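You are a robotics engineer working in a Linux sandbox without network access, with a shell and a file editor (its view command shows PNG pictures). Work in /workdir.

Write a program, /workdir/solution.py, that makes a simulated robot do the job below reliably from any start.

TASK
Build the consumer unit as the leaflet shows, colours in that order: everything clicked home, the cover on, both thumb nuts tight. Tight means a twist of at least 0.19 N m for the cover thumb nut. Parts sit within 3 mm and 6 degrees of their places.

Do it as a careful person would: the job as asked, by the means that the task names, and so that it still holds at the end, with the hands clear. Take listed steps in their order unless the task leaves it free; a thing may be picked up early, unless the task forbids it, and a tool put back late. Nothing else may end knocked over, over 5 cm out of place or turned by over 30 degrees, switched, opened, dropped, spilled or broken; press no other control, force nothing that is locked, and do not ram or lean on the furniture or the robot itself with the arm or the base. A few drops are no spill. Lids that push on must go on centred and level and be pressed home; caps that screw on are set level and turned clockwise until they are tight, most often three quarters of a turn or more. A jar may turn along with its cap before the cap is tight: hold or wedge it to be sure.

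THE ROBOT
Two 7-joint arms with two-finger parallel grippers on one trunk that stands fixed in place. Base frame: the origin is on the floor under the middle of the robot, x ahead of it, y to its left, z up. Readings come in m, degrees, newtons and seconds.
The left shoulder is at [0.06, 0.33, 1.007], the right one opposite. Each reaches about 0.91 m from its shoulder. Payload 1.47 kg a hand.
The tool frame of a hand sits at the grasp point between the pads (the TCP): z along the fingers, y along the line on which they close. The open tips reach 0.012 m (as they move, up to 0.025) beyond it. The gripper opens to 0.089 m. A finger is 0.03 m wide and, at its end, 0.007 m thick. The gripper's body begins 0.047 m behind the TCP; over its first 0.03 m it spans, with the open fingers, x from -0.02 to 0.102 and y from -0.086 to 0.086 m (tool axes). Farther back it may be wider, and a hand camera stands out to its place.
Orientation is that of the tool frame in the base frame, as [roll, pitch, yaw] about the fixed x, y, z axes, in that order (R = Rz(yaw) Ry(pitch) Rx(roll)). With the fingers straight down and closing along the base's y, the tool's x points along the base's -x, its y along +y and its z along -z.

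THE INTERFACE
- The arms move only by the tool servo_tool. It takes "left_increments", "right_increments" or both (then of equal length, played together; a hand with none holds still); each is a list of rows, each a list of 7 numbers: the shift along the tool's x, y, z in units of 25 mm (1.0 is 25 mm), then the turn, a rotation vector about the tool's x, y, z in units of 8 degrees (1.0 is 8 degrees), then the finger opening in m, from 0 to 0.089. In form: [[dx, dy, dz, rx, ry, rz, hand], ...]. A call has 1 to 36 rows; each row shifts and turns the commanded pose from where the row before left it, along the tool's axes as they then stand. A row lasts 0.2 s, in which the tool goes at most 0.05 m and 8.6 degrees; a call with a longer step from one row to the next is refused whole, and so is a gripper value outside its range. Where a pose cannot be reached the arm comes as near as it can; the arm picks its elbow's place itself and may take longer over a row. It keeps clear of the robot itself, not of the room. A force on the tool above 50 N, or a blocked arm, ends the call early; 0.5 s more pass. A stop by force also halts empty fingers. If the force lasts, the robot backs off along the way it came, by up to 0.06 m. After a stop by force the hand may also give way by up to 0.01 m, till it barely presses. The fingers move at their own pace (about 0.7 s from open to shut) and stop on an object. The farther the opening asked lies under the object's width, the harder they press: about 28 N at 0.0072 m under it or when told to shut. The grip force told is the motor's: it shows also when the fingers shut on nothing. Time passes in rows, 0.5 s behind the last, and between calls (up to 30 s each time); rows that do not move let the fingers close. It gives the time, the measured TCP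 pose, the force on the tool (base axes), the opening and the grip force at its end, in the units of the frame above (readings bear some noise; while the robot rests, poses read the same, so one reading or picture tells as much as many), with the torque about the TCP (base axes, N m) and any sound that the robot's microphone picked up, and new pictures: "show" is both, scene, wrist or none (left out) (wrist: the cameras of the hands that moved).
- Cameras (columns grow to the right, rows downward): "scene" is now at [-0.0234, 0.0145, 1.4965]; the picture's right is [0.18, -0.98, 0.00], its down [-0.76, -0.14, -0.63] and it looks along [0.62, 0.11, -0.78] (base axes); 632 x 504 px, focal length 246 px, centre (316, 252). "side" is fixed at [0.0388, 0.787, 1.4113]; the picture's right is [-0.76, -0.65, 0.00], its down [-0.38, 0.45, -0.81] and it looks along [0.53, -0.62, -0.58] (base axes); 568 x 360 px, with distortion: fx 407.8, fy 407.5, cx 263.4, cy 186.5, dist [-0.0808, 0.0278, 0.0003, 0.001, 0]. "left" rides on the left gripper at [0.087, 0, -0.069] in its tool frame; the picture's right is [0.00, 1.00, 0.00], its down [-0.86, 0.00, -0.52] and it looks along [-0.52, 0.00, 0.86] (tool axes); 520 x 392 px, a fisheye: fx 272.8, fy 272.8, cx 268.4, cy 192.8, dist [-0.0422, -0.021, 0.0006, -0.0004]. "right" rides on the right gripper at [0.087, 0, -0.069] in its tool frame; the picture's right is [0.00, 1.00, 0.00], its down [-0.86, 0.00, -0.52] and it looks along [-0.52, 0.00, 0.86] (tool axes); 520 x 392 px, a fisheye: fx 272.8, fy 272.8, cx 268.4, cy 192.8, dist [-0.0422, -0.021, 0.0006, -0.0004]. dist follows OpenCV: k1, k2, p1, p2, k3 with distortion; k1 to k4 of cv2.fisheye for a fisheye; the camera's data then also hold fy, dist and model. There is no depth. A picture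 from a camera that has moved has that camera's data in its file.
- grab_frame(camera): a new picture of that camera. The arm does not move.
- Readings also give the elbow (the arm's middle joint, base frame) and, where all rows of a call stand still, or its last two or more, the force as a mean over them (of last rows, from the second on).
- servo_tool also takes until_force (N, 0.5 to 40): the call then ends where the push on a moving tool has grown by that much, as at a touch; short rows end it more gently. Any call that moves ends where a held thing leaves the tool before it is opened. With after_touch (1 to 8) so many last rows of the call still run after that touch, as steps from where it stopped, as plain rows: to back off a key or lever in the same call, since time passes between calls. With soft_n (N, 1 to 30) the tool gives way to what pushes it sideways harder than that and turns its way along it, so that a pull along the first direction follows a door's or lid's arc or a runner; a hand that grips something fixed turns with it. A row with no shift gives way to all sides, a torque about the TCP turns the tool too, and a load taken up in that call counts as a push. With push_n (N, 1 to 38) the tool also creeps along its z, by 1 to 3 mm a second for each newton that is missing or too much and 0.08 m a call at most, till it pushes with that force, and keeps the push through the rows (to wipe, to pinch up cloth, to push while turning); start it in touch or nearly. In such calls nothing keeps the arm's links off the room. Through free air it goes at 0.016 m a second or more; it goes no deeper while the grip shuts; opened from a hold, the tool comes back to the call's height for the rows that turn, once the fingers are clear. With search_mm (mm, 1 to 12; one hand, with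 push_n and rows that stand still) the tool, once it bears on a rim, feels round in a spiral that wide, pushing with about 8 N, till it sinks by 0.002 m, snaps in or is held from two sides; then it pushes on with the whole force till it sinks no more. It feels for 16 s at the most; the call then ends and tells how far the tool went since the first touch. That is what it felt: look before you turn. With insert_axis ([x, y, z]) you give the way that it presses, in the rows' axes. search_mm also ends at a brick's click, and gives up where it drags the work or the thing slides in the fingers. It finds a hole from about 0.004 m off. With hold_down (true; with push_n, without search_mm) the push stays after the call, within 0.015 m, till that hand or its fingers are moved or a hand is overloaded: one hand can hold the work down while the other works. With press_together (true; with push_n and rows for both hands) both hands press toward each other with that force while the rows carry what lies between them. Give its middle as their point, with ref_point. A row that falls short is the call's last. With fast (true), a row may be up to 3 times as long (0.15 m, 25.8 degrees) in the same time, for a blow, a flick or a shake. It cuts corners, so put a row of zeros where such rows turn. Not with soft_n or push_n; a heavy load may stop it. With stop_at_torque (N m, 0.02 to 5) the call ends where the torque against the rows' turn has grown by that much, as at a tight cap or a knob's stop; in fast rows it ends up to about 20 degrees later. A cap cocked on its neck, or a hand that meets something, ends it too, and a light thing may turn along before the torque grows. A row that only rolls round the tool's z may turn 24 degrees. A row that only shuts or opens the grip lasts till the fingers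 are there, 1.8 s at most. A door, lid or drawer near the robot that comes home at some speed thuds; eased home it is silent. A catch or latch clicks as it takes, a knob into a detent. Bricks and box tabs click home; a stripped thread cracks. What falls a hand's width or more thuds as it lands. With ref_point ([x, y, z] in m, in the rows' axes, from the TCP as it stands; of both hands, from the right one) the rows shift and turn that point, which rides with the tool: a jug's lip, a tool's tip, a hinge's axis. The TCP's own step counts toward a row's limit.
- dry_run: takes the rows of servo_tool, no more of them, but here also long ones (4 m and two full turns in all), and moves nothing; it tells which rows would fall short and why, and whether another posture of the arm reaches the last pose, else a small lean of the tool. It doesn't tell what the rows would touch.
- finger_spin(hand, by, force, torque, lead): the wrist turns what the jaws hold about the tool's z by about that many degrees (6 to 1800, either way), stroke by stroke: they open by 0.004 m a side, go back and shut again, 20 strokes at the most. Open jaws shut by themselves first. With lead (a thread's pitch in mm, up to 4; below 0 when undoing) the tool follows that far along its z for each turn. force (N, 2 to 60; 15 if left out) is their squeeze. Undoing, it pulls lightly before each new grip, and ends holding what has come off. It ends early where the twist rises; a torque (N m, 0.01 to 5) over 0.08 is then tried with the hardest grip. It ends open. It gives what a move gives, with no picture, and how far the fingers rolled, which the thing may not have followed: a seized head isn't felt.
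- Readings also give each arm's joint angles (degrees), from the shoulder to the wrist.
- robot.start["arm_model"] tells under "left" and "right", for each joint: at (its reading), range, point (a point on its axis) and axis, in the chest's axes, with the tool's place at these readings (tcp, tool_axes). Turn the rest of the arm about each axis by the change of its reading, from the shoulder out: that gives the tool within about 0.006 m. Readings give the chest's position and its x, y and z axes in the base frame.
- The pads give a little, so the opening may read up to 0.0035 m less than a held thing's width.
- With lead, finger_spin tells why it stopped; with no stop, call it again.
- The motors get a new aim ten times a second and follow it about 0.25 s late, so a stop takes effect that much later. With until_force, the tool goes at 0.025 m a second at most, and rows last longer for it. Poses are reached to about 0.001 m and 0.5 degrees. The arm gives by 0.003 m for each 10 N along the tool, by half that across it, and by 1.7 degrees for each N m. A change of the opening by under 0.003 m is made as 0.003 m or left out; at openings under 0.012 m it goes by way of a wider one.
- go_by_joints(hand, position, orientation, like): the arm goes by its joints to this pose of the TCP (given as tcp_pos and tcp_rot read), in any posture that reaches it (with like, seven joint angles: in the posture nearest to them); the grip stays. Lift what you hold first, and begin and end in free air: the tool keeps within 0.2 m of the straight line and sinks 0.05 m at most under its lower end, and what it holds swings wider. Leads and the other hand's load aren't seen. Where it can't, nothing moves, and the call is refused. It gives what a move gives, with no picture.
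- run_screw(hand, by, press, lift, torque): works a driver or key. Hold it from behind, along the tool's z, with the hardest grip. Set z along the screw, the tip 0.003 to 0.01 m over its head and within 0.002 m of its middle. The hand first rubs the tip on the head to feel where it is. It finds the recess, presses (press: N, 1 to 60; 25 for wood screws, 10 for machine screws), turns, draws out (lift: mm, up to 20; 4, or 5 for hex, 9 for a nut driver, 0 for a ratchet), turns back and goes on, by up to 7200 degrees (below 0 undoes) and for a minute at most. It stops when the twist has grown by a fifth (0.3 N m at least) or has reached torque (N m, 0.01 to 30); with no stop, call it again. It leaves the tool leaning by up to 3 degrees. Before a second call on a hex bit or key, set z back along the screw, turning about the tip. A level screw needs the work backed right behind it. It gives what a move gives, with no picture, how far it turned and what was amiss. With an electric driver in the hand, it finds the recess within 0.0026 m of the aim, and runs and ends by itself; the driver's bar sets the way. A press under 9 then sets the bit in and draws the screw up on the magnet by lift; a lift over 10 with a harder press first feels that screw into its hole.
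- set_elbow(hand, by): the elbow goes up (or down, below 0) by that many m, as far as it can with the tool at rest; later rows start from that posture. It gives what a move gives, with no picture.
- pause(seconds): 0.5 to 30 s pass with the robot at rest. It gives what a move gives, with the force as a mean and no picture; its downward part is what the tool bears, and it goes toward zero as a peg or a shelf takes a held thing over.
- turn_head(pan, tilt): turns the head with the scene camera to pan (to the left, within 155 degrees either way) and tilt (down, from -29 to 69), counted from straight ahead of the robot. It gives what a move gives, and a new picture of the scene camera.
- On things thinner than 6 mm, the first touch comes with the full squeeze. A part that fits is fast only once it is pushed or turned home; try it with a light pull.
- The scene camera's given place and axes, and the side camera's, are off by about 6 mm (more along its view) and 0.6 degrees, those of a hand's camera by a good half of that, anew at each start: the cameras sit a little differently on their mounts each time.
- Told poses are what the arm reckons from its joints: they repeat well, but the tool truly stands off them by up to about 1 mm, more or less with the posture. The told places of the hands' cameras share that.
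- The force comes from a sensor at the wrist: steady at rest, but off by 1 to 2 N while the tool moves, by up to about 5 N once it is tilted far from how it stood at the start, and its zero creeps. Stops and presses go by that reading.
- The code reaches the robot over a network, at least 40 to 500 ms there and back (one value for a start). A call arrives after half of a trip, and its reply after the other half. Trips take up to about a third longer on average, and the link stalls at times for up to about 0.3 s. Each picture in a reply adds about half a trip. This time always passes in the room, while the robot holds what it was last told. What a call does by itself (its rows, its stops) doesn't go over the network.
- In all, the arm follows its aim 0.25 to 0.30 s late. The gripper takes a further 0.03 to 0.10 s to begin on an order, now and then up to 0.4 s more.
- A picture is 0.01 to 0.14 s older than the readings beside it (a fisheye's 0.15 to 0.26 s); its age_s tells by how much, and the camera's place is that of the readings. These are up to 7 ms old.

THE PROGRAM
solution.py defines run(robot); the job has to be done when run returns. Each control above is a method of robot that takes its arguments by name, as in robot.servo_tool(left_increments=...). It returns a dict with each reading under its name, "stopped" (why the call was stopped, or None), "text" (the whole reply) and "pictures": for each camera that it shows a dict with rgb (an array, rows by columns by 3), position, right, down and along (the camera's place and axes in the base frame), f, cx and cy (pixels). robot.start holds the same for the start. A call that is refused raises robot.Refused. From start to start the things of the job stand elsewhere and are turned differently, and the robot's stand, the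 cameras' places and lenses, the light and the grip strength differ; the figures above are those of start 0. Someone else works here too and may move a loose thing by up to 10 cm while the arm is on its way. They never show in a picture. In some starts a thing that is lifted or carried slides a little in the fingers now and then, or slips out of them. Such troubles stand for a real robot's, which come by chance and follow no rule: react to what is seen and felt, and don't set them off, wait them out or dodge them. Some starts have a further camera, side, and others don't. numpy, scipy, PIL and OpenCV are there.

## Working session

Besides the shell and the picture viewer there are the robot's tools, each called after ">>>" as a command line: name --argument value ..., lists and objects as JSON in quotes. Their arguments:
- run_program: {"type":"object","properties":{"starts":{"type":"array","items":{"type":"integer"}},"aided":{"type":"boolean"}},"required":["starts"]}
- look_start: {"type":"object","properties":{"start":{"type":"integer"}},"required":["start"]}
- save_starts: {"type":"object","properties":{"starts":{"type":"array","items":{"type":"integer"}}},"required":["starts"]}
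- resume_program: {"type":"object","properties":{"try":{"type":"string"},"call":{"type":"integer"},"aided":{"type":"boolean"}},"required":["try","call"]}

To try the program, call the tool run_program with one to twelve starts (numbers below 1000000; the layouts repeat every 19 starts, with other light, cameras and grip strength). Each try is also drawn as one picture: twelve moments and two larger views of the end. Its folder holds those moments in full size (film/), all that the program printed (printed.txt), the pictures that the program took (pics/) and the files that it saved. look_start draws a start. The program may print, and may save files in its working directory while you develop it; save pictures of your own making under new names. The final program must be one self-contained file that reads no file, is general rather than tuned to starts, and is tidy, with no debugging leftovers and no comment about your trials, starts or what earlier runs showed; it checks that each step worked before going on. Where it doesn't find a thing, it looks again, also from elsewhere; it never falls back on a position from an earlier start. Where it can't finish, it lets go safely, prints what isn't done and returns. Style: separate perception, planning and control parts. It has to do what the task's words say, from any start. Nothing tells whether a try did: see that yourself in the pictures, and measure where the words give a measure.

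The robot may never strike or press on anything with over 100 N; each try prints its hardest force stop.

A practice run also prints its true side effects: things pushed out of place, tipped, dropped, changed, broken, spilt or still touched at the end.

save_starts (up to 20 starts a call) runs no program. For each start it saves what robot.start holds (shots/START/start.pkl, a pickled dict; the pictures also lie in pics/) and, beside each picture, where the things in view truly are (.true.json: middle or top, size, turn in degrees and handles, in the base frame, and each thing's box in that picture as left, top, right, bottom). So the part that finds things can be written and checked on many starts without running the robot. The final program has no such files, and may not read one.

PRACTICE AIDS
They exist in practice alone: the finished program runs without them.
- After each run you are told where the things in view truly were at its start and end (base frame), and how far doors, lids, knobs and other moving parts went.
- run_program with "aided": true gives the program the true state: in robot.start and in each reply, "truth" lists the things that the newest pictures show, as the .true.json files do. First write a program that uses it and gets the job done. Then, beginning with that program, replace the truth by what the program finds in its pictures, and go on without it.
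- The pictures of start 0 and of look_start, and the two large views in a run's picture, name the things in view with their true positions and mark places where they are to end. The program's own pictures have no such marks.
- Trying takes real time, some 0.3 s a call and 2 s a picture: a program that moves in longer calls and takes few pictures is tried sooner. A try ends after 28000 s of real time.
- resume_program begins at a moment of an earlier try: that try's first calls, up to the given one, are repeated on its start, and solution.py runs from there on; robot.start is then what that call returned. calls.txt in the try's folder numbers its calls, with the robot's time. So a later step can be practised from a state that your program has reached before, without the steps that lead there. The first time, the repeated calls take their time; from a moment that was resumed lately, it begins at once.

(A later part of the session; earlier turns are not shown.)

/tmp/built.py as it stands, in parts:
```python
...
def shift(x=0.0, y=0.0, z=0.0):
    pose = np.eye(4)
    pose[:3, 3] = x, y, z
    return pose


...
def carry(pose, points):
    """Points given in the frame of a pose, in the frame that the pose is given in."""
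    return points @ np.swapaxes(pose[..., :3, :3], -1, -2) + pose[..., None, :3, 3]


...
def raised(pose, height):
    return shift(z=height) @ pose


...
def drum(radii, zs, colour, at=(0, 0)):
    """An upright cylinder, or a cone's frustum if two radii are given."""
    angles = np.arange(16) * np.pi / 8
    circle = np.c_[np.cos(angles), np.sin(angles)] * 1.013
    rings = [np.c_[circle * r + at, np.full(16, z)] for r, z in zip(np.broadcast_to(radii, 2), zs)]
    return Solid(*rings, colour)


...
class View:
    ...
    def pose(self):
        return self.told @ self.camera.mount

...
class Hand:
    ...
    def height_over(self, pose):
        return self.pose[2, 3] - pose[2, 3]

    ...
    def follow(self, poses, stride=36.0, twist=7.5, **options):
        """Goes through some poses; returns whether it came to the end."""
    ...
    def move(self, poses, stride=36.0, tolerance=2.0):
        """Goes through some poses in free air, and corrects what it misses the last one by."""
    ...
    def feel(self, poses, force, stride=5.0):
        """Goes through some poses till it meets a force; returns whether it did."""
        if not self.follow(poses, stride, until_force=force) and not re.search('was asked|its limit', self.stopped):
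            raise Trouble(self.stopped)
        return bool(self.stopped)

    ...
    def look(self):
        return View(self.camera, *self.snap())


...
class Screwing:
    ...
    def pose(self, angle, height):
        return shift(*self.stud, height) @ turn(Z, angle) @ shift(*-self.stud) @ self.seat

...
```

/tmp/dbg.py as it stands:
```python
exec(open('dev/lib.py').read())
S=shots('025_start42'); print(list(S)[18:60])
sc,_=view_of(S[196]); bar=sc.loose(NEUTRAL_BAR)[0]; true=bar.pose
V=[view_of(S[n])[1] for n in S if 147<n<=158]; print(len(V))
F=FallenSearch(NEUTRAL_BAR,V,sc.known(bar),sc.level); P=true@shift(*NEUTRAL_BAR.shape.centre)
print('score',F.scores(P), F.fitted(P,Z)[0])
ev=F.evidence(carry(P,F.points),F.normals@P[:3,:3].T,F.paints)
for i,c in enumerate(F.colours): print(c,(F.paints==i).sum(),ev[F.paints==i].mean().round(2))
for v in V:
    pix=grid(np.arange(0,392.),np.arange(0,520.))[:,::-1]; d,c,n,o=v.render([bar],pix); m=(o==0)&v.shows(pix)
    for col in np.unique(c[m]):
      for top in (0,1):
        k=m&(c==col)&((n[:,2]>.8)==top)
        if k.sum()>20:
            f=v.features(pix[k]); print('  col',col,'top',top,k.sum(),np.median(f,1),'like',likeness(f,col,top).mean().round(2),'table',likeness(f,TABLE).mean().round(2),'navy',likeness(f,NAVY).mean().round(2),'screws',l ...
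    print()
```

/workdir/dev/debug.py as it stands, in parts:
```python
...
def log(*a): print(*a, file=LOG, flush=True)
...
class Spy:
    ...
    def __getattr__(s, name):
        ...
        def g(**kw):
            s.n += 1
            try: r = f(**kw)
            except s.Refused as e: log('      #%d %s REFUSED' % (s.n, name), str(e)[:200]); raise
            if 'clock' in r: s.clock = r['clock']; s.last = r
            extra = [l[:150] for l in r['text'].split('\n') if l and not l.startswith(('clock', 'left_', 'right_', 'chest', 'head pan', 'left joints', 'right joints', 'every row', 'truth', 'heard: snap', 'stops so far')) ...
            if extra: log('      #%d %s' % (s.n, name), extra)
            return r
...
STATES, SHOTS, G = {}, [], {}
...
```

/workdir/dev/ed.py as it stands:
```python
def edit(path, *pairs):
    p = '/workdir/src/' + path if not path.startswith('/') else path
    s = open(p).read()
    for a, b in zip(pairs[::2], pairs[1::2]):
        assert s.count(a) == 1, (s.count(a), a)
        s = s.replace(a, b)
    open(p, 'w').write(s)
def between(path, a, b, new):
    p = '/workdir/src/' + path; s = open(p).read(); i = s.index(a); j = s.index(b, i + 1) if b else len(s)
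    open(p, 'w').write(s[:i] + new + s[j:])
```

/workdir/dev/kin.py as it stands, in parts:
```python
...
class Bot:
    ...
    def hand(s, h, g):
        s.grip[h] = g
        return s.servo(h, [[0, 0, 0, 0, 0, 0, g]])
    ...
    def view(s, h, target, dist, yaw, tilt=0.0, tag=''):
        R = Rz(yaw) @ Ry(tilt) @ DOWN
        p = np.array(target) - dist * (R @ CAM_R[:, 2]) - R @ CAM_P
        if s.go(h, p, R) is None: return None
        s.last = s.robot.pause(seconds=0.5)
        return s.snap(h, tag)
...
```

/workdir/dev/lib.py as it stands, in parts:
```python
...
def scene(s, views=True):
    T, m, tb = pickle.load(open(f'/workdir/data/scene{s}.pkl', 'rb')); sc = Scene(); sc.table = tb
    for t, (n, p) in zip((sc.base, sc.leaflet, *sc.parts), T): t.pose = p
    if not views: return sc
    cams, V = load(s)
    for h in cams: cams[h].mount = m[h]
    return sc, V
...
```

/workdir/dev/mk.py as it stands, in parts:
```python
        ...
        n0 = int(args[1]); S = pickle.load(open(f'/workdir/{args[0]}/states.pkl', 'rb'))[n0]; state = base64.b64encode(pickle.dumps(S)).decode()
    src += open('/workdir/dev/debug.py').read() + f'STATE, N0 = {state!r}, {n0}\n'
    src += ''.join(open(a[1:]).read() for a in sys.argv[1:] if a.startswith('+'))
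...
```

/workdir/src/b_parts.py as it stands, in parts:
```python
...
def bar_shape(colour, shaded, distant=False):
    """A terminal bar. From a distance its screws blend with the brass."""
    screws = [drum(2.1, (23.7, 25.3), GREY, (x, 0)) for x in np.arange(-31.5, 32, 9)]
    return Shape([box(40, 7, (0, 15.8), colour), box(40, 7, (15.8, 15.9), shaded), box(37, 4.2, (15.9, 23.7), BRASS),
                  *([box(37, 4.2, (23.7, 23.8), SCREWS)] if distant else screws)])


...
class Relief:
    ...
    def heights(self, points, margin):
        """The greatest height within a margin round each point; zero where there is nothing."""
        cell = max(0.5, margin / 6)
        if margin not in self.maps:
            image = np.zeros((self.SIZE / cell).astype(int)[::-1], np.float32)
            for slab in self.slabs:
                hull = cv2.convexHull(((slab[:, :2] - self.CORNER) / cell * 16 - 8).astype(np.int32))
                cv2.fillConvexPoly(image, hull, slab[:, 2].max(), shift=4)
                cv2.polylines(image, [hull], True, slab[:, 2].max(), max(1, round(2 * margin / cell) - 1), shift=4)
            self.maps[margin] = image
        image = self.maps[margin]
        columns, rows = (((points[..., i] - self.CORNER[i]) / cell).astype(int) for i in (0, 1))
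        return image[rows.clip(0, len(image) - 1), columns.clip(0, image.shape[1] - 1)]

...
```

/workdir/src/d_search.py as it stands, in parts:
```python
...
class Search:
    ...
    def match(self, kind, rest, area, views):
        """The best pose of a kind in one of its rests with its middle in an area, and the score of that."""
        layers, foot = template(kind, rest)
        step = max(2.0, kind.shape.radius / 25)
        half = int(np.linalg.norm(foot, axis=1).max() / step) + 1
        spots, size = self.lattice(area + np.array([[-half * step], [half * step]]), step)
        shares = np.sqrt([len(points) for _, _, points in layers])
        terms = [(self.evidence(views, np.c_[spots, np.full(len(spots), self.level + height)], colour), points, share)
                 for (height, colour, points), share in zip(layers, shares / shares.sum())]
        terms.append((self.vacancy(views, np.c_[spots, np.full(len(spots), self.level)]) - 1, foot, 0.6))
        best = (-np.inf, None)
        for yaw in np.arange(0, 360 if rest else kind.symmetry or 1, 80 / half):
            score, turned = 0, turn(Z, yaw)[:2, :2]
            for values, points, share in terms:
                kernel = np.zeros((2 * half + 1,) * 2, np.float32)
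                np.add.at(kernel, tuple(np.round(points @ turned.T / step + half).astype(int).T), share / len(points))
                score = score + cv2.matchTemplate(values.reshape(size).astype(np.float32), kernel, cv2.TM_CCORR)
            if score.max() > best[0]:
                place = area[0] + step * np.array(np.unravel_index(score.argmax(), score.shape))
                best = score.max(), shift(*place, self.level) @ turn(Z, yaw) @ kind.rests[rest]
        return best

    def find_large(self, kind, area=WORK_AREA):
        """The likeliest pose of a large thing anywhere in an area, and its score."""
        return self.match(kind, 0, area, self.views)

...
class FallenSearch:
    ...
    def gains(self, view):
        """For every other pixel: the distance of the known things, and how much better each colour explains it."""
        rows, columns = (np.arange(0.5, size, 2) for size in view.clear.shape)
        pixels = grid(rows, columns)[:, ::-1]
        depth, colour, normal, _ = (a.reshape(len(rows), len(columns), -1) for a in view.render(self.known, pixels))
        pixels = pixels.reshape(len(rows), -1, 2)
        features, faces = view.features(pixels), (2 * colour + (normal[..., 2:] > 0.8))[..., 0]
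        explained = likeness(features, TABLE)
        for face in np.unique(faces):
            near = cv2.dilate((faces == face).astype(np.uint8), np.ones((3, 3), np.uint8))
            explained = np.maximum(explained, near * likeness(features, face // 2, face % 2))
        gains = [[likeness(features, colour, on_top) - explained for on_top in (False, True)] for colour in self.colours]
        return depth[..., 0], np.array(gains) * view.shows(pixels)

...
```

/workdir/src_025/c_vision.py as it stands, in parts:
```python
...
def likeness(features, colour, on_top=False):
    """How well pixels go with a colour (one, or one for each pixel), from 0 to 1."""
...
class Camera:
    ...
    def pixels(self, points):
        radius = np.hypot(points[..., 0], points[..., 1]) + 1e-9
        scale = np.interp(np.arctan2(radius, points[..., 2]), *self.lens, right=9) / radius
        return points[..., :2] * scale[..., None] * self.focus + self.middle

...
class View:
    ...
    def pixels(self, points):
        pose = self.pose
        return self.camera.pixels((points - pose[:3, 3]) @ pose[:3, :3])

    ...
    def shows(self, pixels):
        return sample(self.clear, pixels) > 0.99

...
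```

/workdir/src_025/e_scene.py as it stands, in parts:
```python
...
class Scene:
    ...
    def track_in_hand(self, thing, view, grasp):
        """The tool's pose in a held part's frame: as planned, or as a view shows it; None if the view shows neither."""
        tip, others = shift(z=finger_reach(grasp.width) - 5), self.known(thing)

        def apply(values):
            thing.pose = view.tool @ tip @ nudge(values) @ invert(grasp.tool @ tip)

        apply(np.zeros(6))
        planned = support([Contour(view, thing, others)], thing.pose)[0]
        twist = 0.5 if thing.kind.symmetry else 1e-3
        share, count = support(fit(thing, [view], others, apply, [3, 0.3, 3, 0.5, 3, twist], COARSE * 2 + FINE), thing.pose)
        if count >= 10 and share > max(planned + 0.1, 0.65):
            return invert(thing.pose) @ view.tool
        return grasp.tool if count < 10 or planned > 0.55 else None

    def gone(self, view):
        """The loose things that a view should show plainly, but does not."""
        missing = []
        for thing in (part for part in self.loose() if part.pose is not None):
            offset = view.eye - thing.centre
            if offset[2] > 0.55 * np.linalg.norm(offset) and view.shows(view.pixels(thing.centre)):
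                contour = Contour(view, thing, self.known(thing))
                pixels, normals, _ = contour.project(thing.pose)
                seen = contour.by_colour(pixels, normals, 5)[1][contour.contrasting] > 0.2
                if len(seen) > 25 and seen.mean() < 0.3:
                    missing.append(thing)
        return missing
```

```bash
cd /workdir && python - <<'E'
import sys; sys.path.insert(0,'dev')
from ed import *
edit('b_parts.py', "drum(2.1, (23.7, 25.3), GREY, (x, 0))", "drum(2.1, (23.7, 25.3), SCREWS, (x, 0))")
edit('c_vision.py', "], np.float32)\n\n\ndef colour_features", "], np.float32)\nDULLED = {BLUE: NAVY, LIME: OLIVE, BRASS: SCREWS}    # how narrow faces look when they are blurred or shaded\n\n\ndef colour_features")
edit('d_search.py', "        gains = [[likeness(features, colour, on_top) - explained for on_top in (False, True)] for colour in self.colours]\n",
"""        gains = [[np.maximum(likeness(features, colour, on_top), likeness(features, DULLED.get(colour, colour), on_top))
                  - explained for on_top in (False, True)] for colour in self.colours]
""", "        return best\n\n\n\n@lru", "        return best\n\n\n@lru")
edit('e_scene.py', """            if offset[2] > 0.55 * np.linalg.norm(offset) and view.shows(view.pixels(thing.centre)):
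""", """            shown = view.shows(view.pixels(carry(thing.pose, thing.kind.shape.corners))).mean()
            if offset[2] > 0.55 * np.linalg.norm(offset) and shown > 0.6:
""")
E
export OMP_NUM_THREADS=1 OPENBLAS_NUM_THREADS=1; python /tmp/dbg.py | sed -n 2,6p; python dev/err_hand.py 025_start38 025_start39 025_start40 025_start41 025_start42 025_start44 025_start47 | cut -c1-150; grep -n 'green breaker r' runs/025_start40/log.txt | cut -c1-130; cat dev/x_tight.py | head -30
```

```text
4
score 0.33659953649876484 0.15313513962792244
8 70 0.12
12 124 0.04
15 12 0.28
bar 14 median [-0.33  0.52 -0.41  0.91  0.83  1.32  0.09  0.72] sd [0.69 0.71 0.78]
cover 6 median [ 0.39 -0.07 -0.45  0.88  0.85  2.    0.72  1.41] sd [0.45 0.89 0.8 ]
grommet 14 median [-0.2   0.79 -1.08  1.    0.96  0.88 -0.06  0.28] sd [0.46 0.51 1.02]
       ('47', 98, 27) [-0.74  1.51 -3.11  0.98  0.98  0.97 -2.14  0.18]
module 58 median [ 0.2   0.34 -0.21  0.98  0.95  1.46  0.17  0.14] sd [0.53 0.72 0.51]
       ('44', 350, 45) [-0.    2.86 -0.48  0.93  0.75  4.61 -1.09  3.09]
nut 14 median [-0.34  0.45  0.07  1.    1.    0.92 -5.24  0.72] sd [0.44 0.54 0.48]
       ('39', 578, 24) [ -0.95   0.46   0.11   0.52   0.48   0.87 -76.09   0.31]
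       ('39', 613, 24) [  0.1   -0.49  -0.11   0.49   0.48   0.62 -76.15  -0.25]
       ('40', 589, 24) [-0.91 -0.12  0.59  0.53  0.62  1.5  -1.51 -0.88]
plate 15 median [ 0.04  0.71 -1.23  0.88  0.72  1.96 -0.03  1.34] sd [0.6  0.74 2.97]
       ('39', 814, 27) [ 0.04  1.36  5.81  0.84  0.8   2.4  17.88 35.62]
       ('41', 809, 27) [   0.05    1.48    3.67    0.79    0.92    2.21 -339.11  107.59]
       ('42', 736, 27) [-0.67  0.44 -3.48  0.93  0.47  1.21 -1.02 -0.18]
       ('42', 765, 27) [  -0.01    0.48   -3.22    0.88    0.79    2.21 -291.77  107.35]
       ('44', 828, 27) [-0.19  1.01  4.38  0.88  0.43  2.25  0.16  0.33]
94:#352 t891 green breaker r0 [ 527. -240.] right w45 lean 0/0 roll 80/64 FINAL tip [12.4  0.  50. ] c4.6 cpu2.5
104:#384 t967 green breaker r0 [ 615. -173.] right w45 lean 0/0 roll 58/66 FINAL tip [12.4  0.  50. ] c4.2 cpu0.5

def run(robot):
    spy = G['spy'] = Spy(robot, 0); h = Hand(spy, 'left', spy.pause(seconds=0.5)); h.opening = 14.2
    c = np.array([622.5, 254.2, 0]); p0 = h.pose
    def about(p, a): return shift(*c) @ turn(Z, a) @ shift(*-c) @ p
    def tw(): return h.torque[2] + np.cross((h.pose[:3, 3] - c) / 1000, h.force)[2]
    def yaw(): return [(t['yaw'], t['centre'][2]) for t in spy.last.get('truth', []) if 'nut' in t['name']]
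    spy.grab_frame(camera='left'); log(yaw()); log(spy.last['text'][:900])
    h.follow([about(h.aim, -60)], twist=4)
    for k in range(40):
        if k in (10, 25):
            h.set_fingers(34); h.follow([about(h.aim, 60)]); h.set_fingers(14.2)
        h.follow([about(h.aim, -4)], twist=2); T = [tw()]; heard = [l for l in spy.last['text'].splitlines() if 'heard' in l]
        for _ in range(4): h.note(spy.pause(seconds=0.5)); T.append(tw())
        log(k, '%.1f' % rotation_vector(h.pose @ invert(p0))[2], yaw(), ' '.join('%.2f' % t for t in T), 'mean %.2f' % np.mean(T), 'gap %.1f' % h.gap, h.force, heard)
```

```bash
cd /workdir && python - <<'E'
import sys; sys.path.insert(0,'dev')
from ed import *
edit('e_scene.py', "count < 10 or planned > 0.55", "count < 10 or planned > 0.35")
edit('/workdir/dev/debug.py', "'truth', 'heard: snap', ", "'truth', ")
E
cat > dev/x_map.py <<'E'

def click_home(hand, seat, fitting):
    A = G['A']; B = A.scene.base.pose[:3, :3]; G.pop('seat', 0)
    def rep(): return '%s f%s%s' % (B.T @ (hand.pose - seat)[:3, 3], (B.T @ hand.force).round(), '*' * hand.latched)
    for dx, dy in [(0, 0), (0, -0.8), (0, -1.6), (0, -2.4), (0, -3.2), (0, 0.8), (0, 1.6), (1, -0.8), (2, -0.8), (-1, -0.8), (1, 0), (0, 0)]:
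        hand.latched = False
        above = shift(*B @ [dx, dy, 0]) @ raised(seat, fitting.entry); hand.move([above] * 2, stride=5, tolerance=0.9); out = []
        for force in (5, 6, 6, 6, 6):
            hand.feel([raised(hand.aim, -28)], force, stride=1.0); out.append(rep())
            if hand.height_over(seat) < 3: break
        log('  map', dx, dy, *out)
        hand.follow([raised(hand.aim, -hand.height_over(above))], stride=5)
        v = hand.look(); A.scene.track_in_hand(A.held.part, v, A.held.grasp)
    raise SystemExit
_run2 = run
def run(robot):
    try: _run2(robot)
    except SystemExit: pass
E
python dev/mk.py runs/025_start40 352 +dev/x_map.py
```

```text
(no output)
```

>>> resume_program --try "025_start40" --call 352 --aided true

```text
start 40: the program ran to its end; ended at 1115 s after 135 calls; force stops 0; side effects: cu2 hood is still touched; picture: runs/026_start40/film.png
truly, at the start (base frame, m): consumer unit cover middle [0.667, 0.457, 0.761], turned 179.0 degrees; main switch module middle [0.774, -0.162, 0.758], turned -179.0 degrees; surge module middle [0.713, -0.355, 0.749], turned 2.0 degrees; earth leakage module middle [0.831, -0.416, 0.758], turned -113.0 degrees; purple breaker middle [0.636, -0.233, 0.778], turned -86.0 degrees; purple breaker middle [0.513, -0.189, 0.778], turned -68.0 degrees; blue breaker middle [0.763, -0.23, 0.778], turned -93.0 degrees; yellow breaker middle [0.716, -0.282, 0.778], turned -90.0 degrees; green breaker middle [0.614, -0.173, 0.778], turned -108.0 degrees; green breaker middle [0.526, -0.24, 0.778], turned -90.0 degrees; neutral bar middle [0.518, 0.086, 0.747], turned 169.0 degrees; earth bar middle [0.503, -0.056, 0.747], turned -9.0 degrees; cable grommet middle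 [0.588, 0.2, 0.751], turned -145.0 degrees; cable grommet middle [0.507, -0.36, 0.751], turned 148.0 degrees; blanking plate middle [0.497, -0.299, 0.75], turned -116.0 degrees; cover thumb nut middle [0.781, 0.28, 0.747], turned -99.0 degrees
truly, at the end (base frame, m): consumer unit cover middle [0.667, 0.457, 0.761], turned 179.0 degrees; main switch module middle [0.683, 0.134, 0.793], turned -90.0 degrees; surge module middle [0.683, 0.107, 0.788], turned -90.0 degrees; earth leakage module middle [0.683, 0.08, 0.793], turned -90.0 degrees; purple breaker middle [0.709, 0.023, 0.771], turned 156.0 degrees; purple breaker middle [0.695, 0.035, 0.823], turned -93.0 degrees; blue breaker middle [0.694, 0.018, 0.821], turned -93.0 degrees; yellow breaker middle [0.659, 0.0, 0.803], turned -91.0 degrees; green breaker middle [0.614, -0.173, 0.778], turned -108.0 degrees; green breaker middle [0.684, -0.018, 0.809], turned -90.0 degrees; neutral bar middle [0.539, 0.112, 0.747], turned 48.0 degrees; earth bar middle [0.505, -0.063, 0.747], turned -12.0 degrees; cable grommet middle [0.62, 0.065, 0.752], turned -85.0 degrees; cable grommet middle [0.62, -0.005, 0.752], turned 148.0 degrees; blanking plate middle [0.497, -0.299, 0.75], turned -116.0 degrees; cover thumb nut middle [0.781, 0.28, 0.747], turned -99.0 degrees
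```

```bash
cd /workdir && cut -c1-260 runs/026_start40/log.txt | grep -v 'heard: snap\|REFUSED' | head -60
```

```text
#353 t882 green breaker r0 [ 527. -240.] right w45 lean 0/0 roll 80/64 FINAL tip [12.4  0.  50. ] c4.6 cpu1.6
   check #359 [-0.2 -0.8  0.   0.   0.   0.2] 
   inhand [-0.5 -0.1 -0.7 -0.1  0.3  0.1] [  1. 161.]  true [-0.6  0.6  0.3] 0
   base #365 [-0. -0. -0.] [695.9  34.7]
     feel 5 stopped 29.6 above
     feel 6 stopped 28.0 above
     feel 6 stopped 28.0 above
     feel 6 stopped 27.9 above
     feel 6 stopped 28.3 above
  map 0 0 [-0.8  0.7 16.6] f[1. 1. 1.] [-0.6  0.8 16.6] f[0. 1. 1.] [-0.5  0.9 16.6] f[0. 1. 1.] [-0.3  1.1 16.5] f[0. 1. 0.] [-0.7  1.5 16.8] f[1. 1. 1.]
   inhand [-4.1 -0.5  2.7 -0.3 -3.1 -0.5] [  0.7 101. ]  true [-0.7  1.2 -0.3] 1
     feel 5 stopped 29.8 above
     feel 6 stopped 28.0 above
     feel 6 stopped 28.0 above
     feel 6 stopped 28.0 above
     feel 6 stopped 28.0 above
  map 0 -0.8 [ 0.  -0.1 16.8] f[-1.  4. -0.] [ 0.3 -0.3 16.8] f[-1.  3.  1.] [ 0.5 -0.4 16.8] f[-0.  4.  1.] [ 0.7 -0.1 16.8] f[0. 3. 1.] [ 0.7 -0.3 16.8] f[0. 3. 1.]
   inhand [-4.  -0.6  2.6  0.4 -1.6 -0.6] [  0.6 104. ]  true [-0.5  0.5 -0.1] 0
     feel 5 stopped 29.7 above
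     feel 6 stopped 27.7 above
     feel 6 stopped 28.0 above
     feel 6 stopped 27.9 above
     feel 6 stopped 28.0 above
  map 0 -1.6 [ 0.8 -0.8 16.7] f[1. 1. 1.] [ 0.8  0.1 16.4] f[0. 1. 1.] [ 0.8  0.2 16.4] f[0. 1. 0.] [ 0.8 -0.1 16.3] f[0. 1. 1.] [ 1.   0.  16.3] f[0. 1. 0.]
   inhand [-4.3 -0.4  2.6 -0.1 -3.7 -0.8] [ 0.6 97. ]  true [-0.3  0.7 -0.4] 1
     feel 5 stopped 29.5 above
     feel 6 stopped 27.6 above
     feel 6 stopped 27.9 above
     feel 6 stopped 28.1 above
     feel 6 stopped 27.9 above
  map 0 -2.4 [ 0.9 -0.9 16.5] f[0. 1. 1.] [ 1.1 -0.4 16.1] f[0. 1. 1.] [ 1.3 -0.7 16. ] f[0. 1. 0.] [ 1.3 -0.2 16.1] f[-0.  1.  0.] [ 1.3 -0.6 16. ] f[0. 1. 0.]
   inhand [-3.7 -0.6  2.1  0.  -3.4 -0.2] [  0.6 101. ]  true [-0.4  0.8 -0.4] 1
     feel 5 stopped 29.5 above
     feel 6 stopped 27.8 above
     feel 6 stopped 27.7 above
     feel 6 stopped 28.1 above
     feel 6 stopped 27.9 above
  map 0 -3.2 [ 1.  -1.1 16.5] f[1. 1. 1.] [ 0.9 -0.2 16.3] f[0. 1. 1.] [ 1.2 -0.6 16. ] f[0. 1. 1.] [ 1.4 -0.6 16.1] f[0. 1. 0.] [ 1.4 -0.6 16. ] f[-0.  1.  1.]
   inhand [-4.2 -0.4  2.8  0.1 -2.3 -0.8] [  0.6 101. ]  true [-0.8  1.  -0.4] 1
     feel 5 stopped 29.5 above
     feel 6 stopped 28.2 above
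     feel 6 stopped 28.0 above
     feel 6 stopped 27.9 above
     feel 6 stopped 27.9 above
  map 0 0.8 [ 0.1  1.1 16.5] f[2. 1. 1.] [-1.3  0.8 16.7] f[1. 1. 1.] [-1.3  0.7 16.7] f[1. 1. 1.] [-1.3  0.7 16.6] f[0. 1. 1.] [-1.2  0.5 16.5] f[0. 1. 0.]
   inhand [-3.6 -0.5  2.3 -0.1 -2.4 -0.6] [  0.6 101. ]  true [-0.6  1.2  0. ] 0
     feel 5 stopped 29.7 above
     feel 6 stopped 27.7 above
     feel 6 stopped 28.0 above
     feel 6 stopped 28.0 above
     feel 6 stopped 28.0 above
  map 0 1.6 [-0.2  1.9 16.7] f[-1.  0.  1.] [ 1.4  2.  16.4] f[-0.  1.  0.] [ 1.5  2.  16.4] f[-0.  0.  0.] [ 1.5  2.1 16.4] f[-0.  1.  0.] [ 1.6  2.2 16.4] f[-0.  0. -0.]
   inhand [-3.8 -0.6  2.1 -0.6 -5.  -0.2] [  0.6 100. ]  true [-0.2  0.8 -0.1] 0
     feel 5 stopped 29.4 above
     feel 6 stopped 28.2 above
     feel 6 stopped 28.0 above
     feel 6 stopped 28.0 above
     feel 6 stopped 27.9 above
  map 1 -0.8 [ 0.9 -0.3 16.4] f[0. 3. 1.] [ 0.9 -0.6 16.6] f[0. 4. 0.] [ 0.9 -0.6 16.6] f[0. 4. 0.] [ 0.7 -0.8 16.6] f[1. 3. 1.] [ 1.2 -0.5 16.5] f[1. 4. 1.]
   inhand [-3.6 -0.4  2.1 -0.1 -1.7 -0.8] [ 0.6 98. ]  true [-0.1  1.1 -0.6] 1
```

View /workdir/runs/026_start40/film.png

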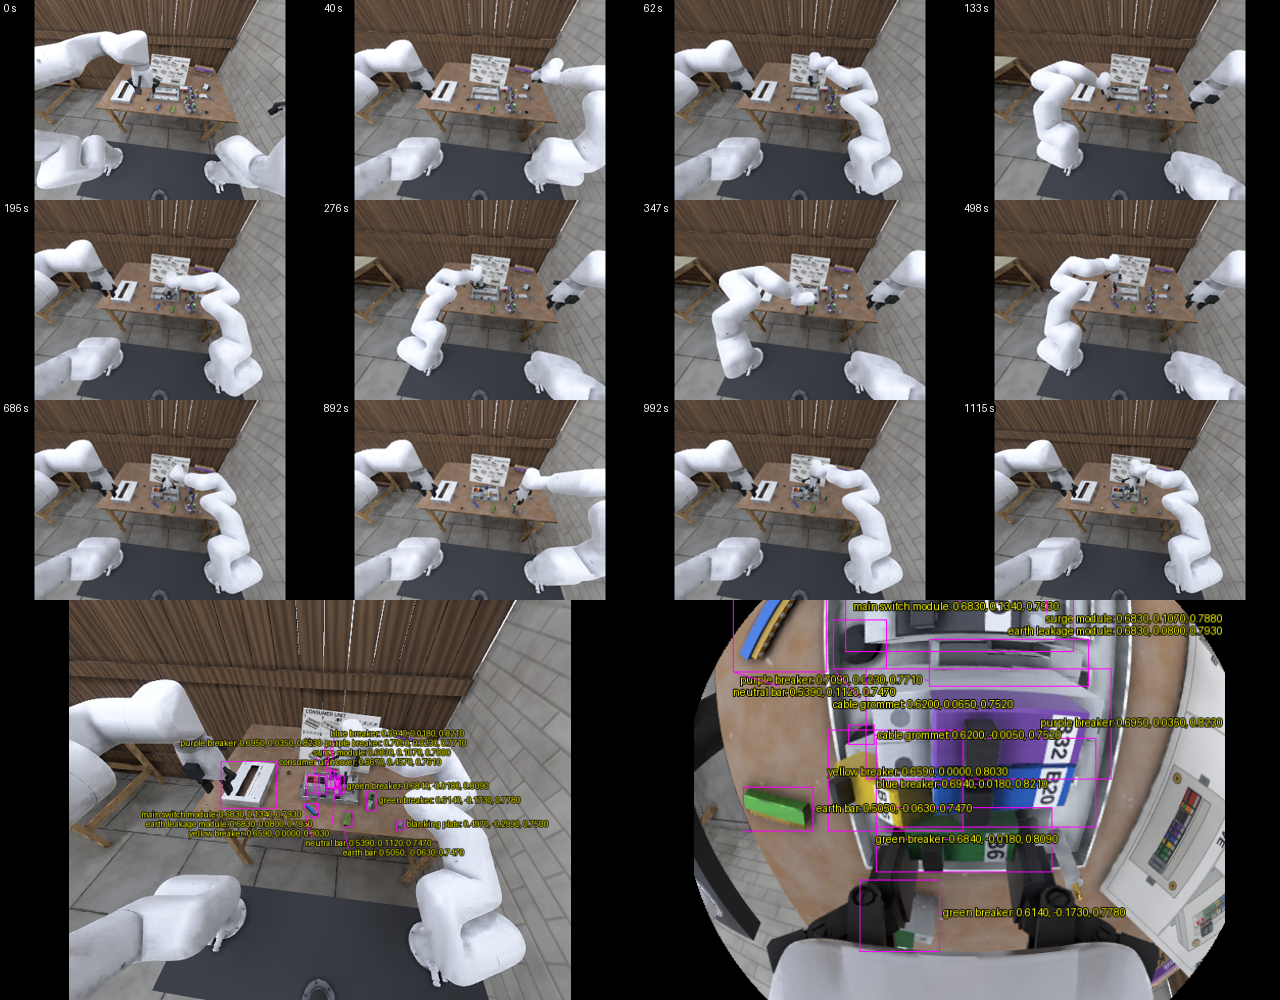

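```bash
cd /workdir && ls && ls dev src runs | head -150 && wc -l src/*.py
```

```text
data
dev
pics
runs
shots
solution.py
src
src_024
src_025
start0
v
dev:
ba.py
base.py
brief.py
cam.py
debug.py
dims.py
e1.py
e10.py
e2.py
e3.py
e4.py
e5.py
e6.py
e7.py
e8.py
e9.py
ed.py
err_check.py
err_hand.py
fit.py
fitbase.py
fitparts.py
ins.py
kin.py
lib.py
mem.py
mk.py
plan_all.py
plan_flip.py
see_all.py
sheet.py
show.py
show2.py
show3.py
show4.py
up.py
x_drift.py
x_elbow.py
x_map.py
x_short.py
x_tight.py

runs:
002_start1
003_start0
004_start1
004_start2
004_start3
004_start4
004_start5
004_start6
005_start0
006_start0
007_start0
008_start0
009_start0
010_start0
011_start0
012_start0
012_start1
012_start2
012_start3
012_start4
012_start5
012_start6
012_start7
012_start8
012_start9
013_start10
013_start11
013_start12
013_start13
013_start14
013_start15
013_start16
013_start17
013_start18
014_start0
015_start0
016_start0
017_start0
018_start0
018_start3
018_start4
018_start5
018_start6
018_start9
019_start6
020_start6
021_start6
022_start6
023_start6
024_start19
024_start22
024_start23
024_start24
024_start25
024_start28
025_start38
025_start39
025_start40
025_start41
025_start42
025_start43
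025_start44
025_start45
025_start46
025_start47
025_start48
025_start49
026_start40

src:
a_geometry.py
b_parts.py
c_vision.py
d_search.py
e_scene.py
f_planning.py
g_grasps.py
h_control.py
i_job.py
   192 src/a_geometry.py
   262 src/b_parts.py
   293 src/c_vision.py
   287 src/d_search.py
   163 src/e_scene.py
   190 src/f_planning.py
   264 src/g_grasps.py
   243 src/h_control.py
   255 src/i_job.py
  2149 total
```

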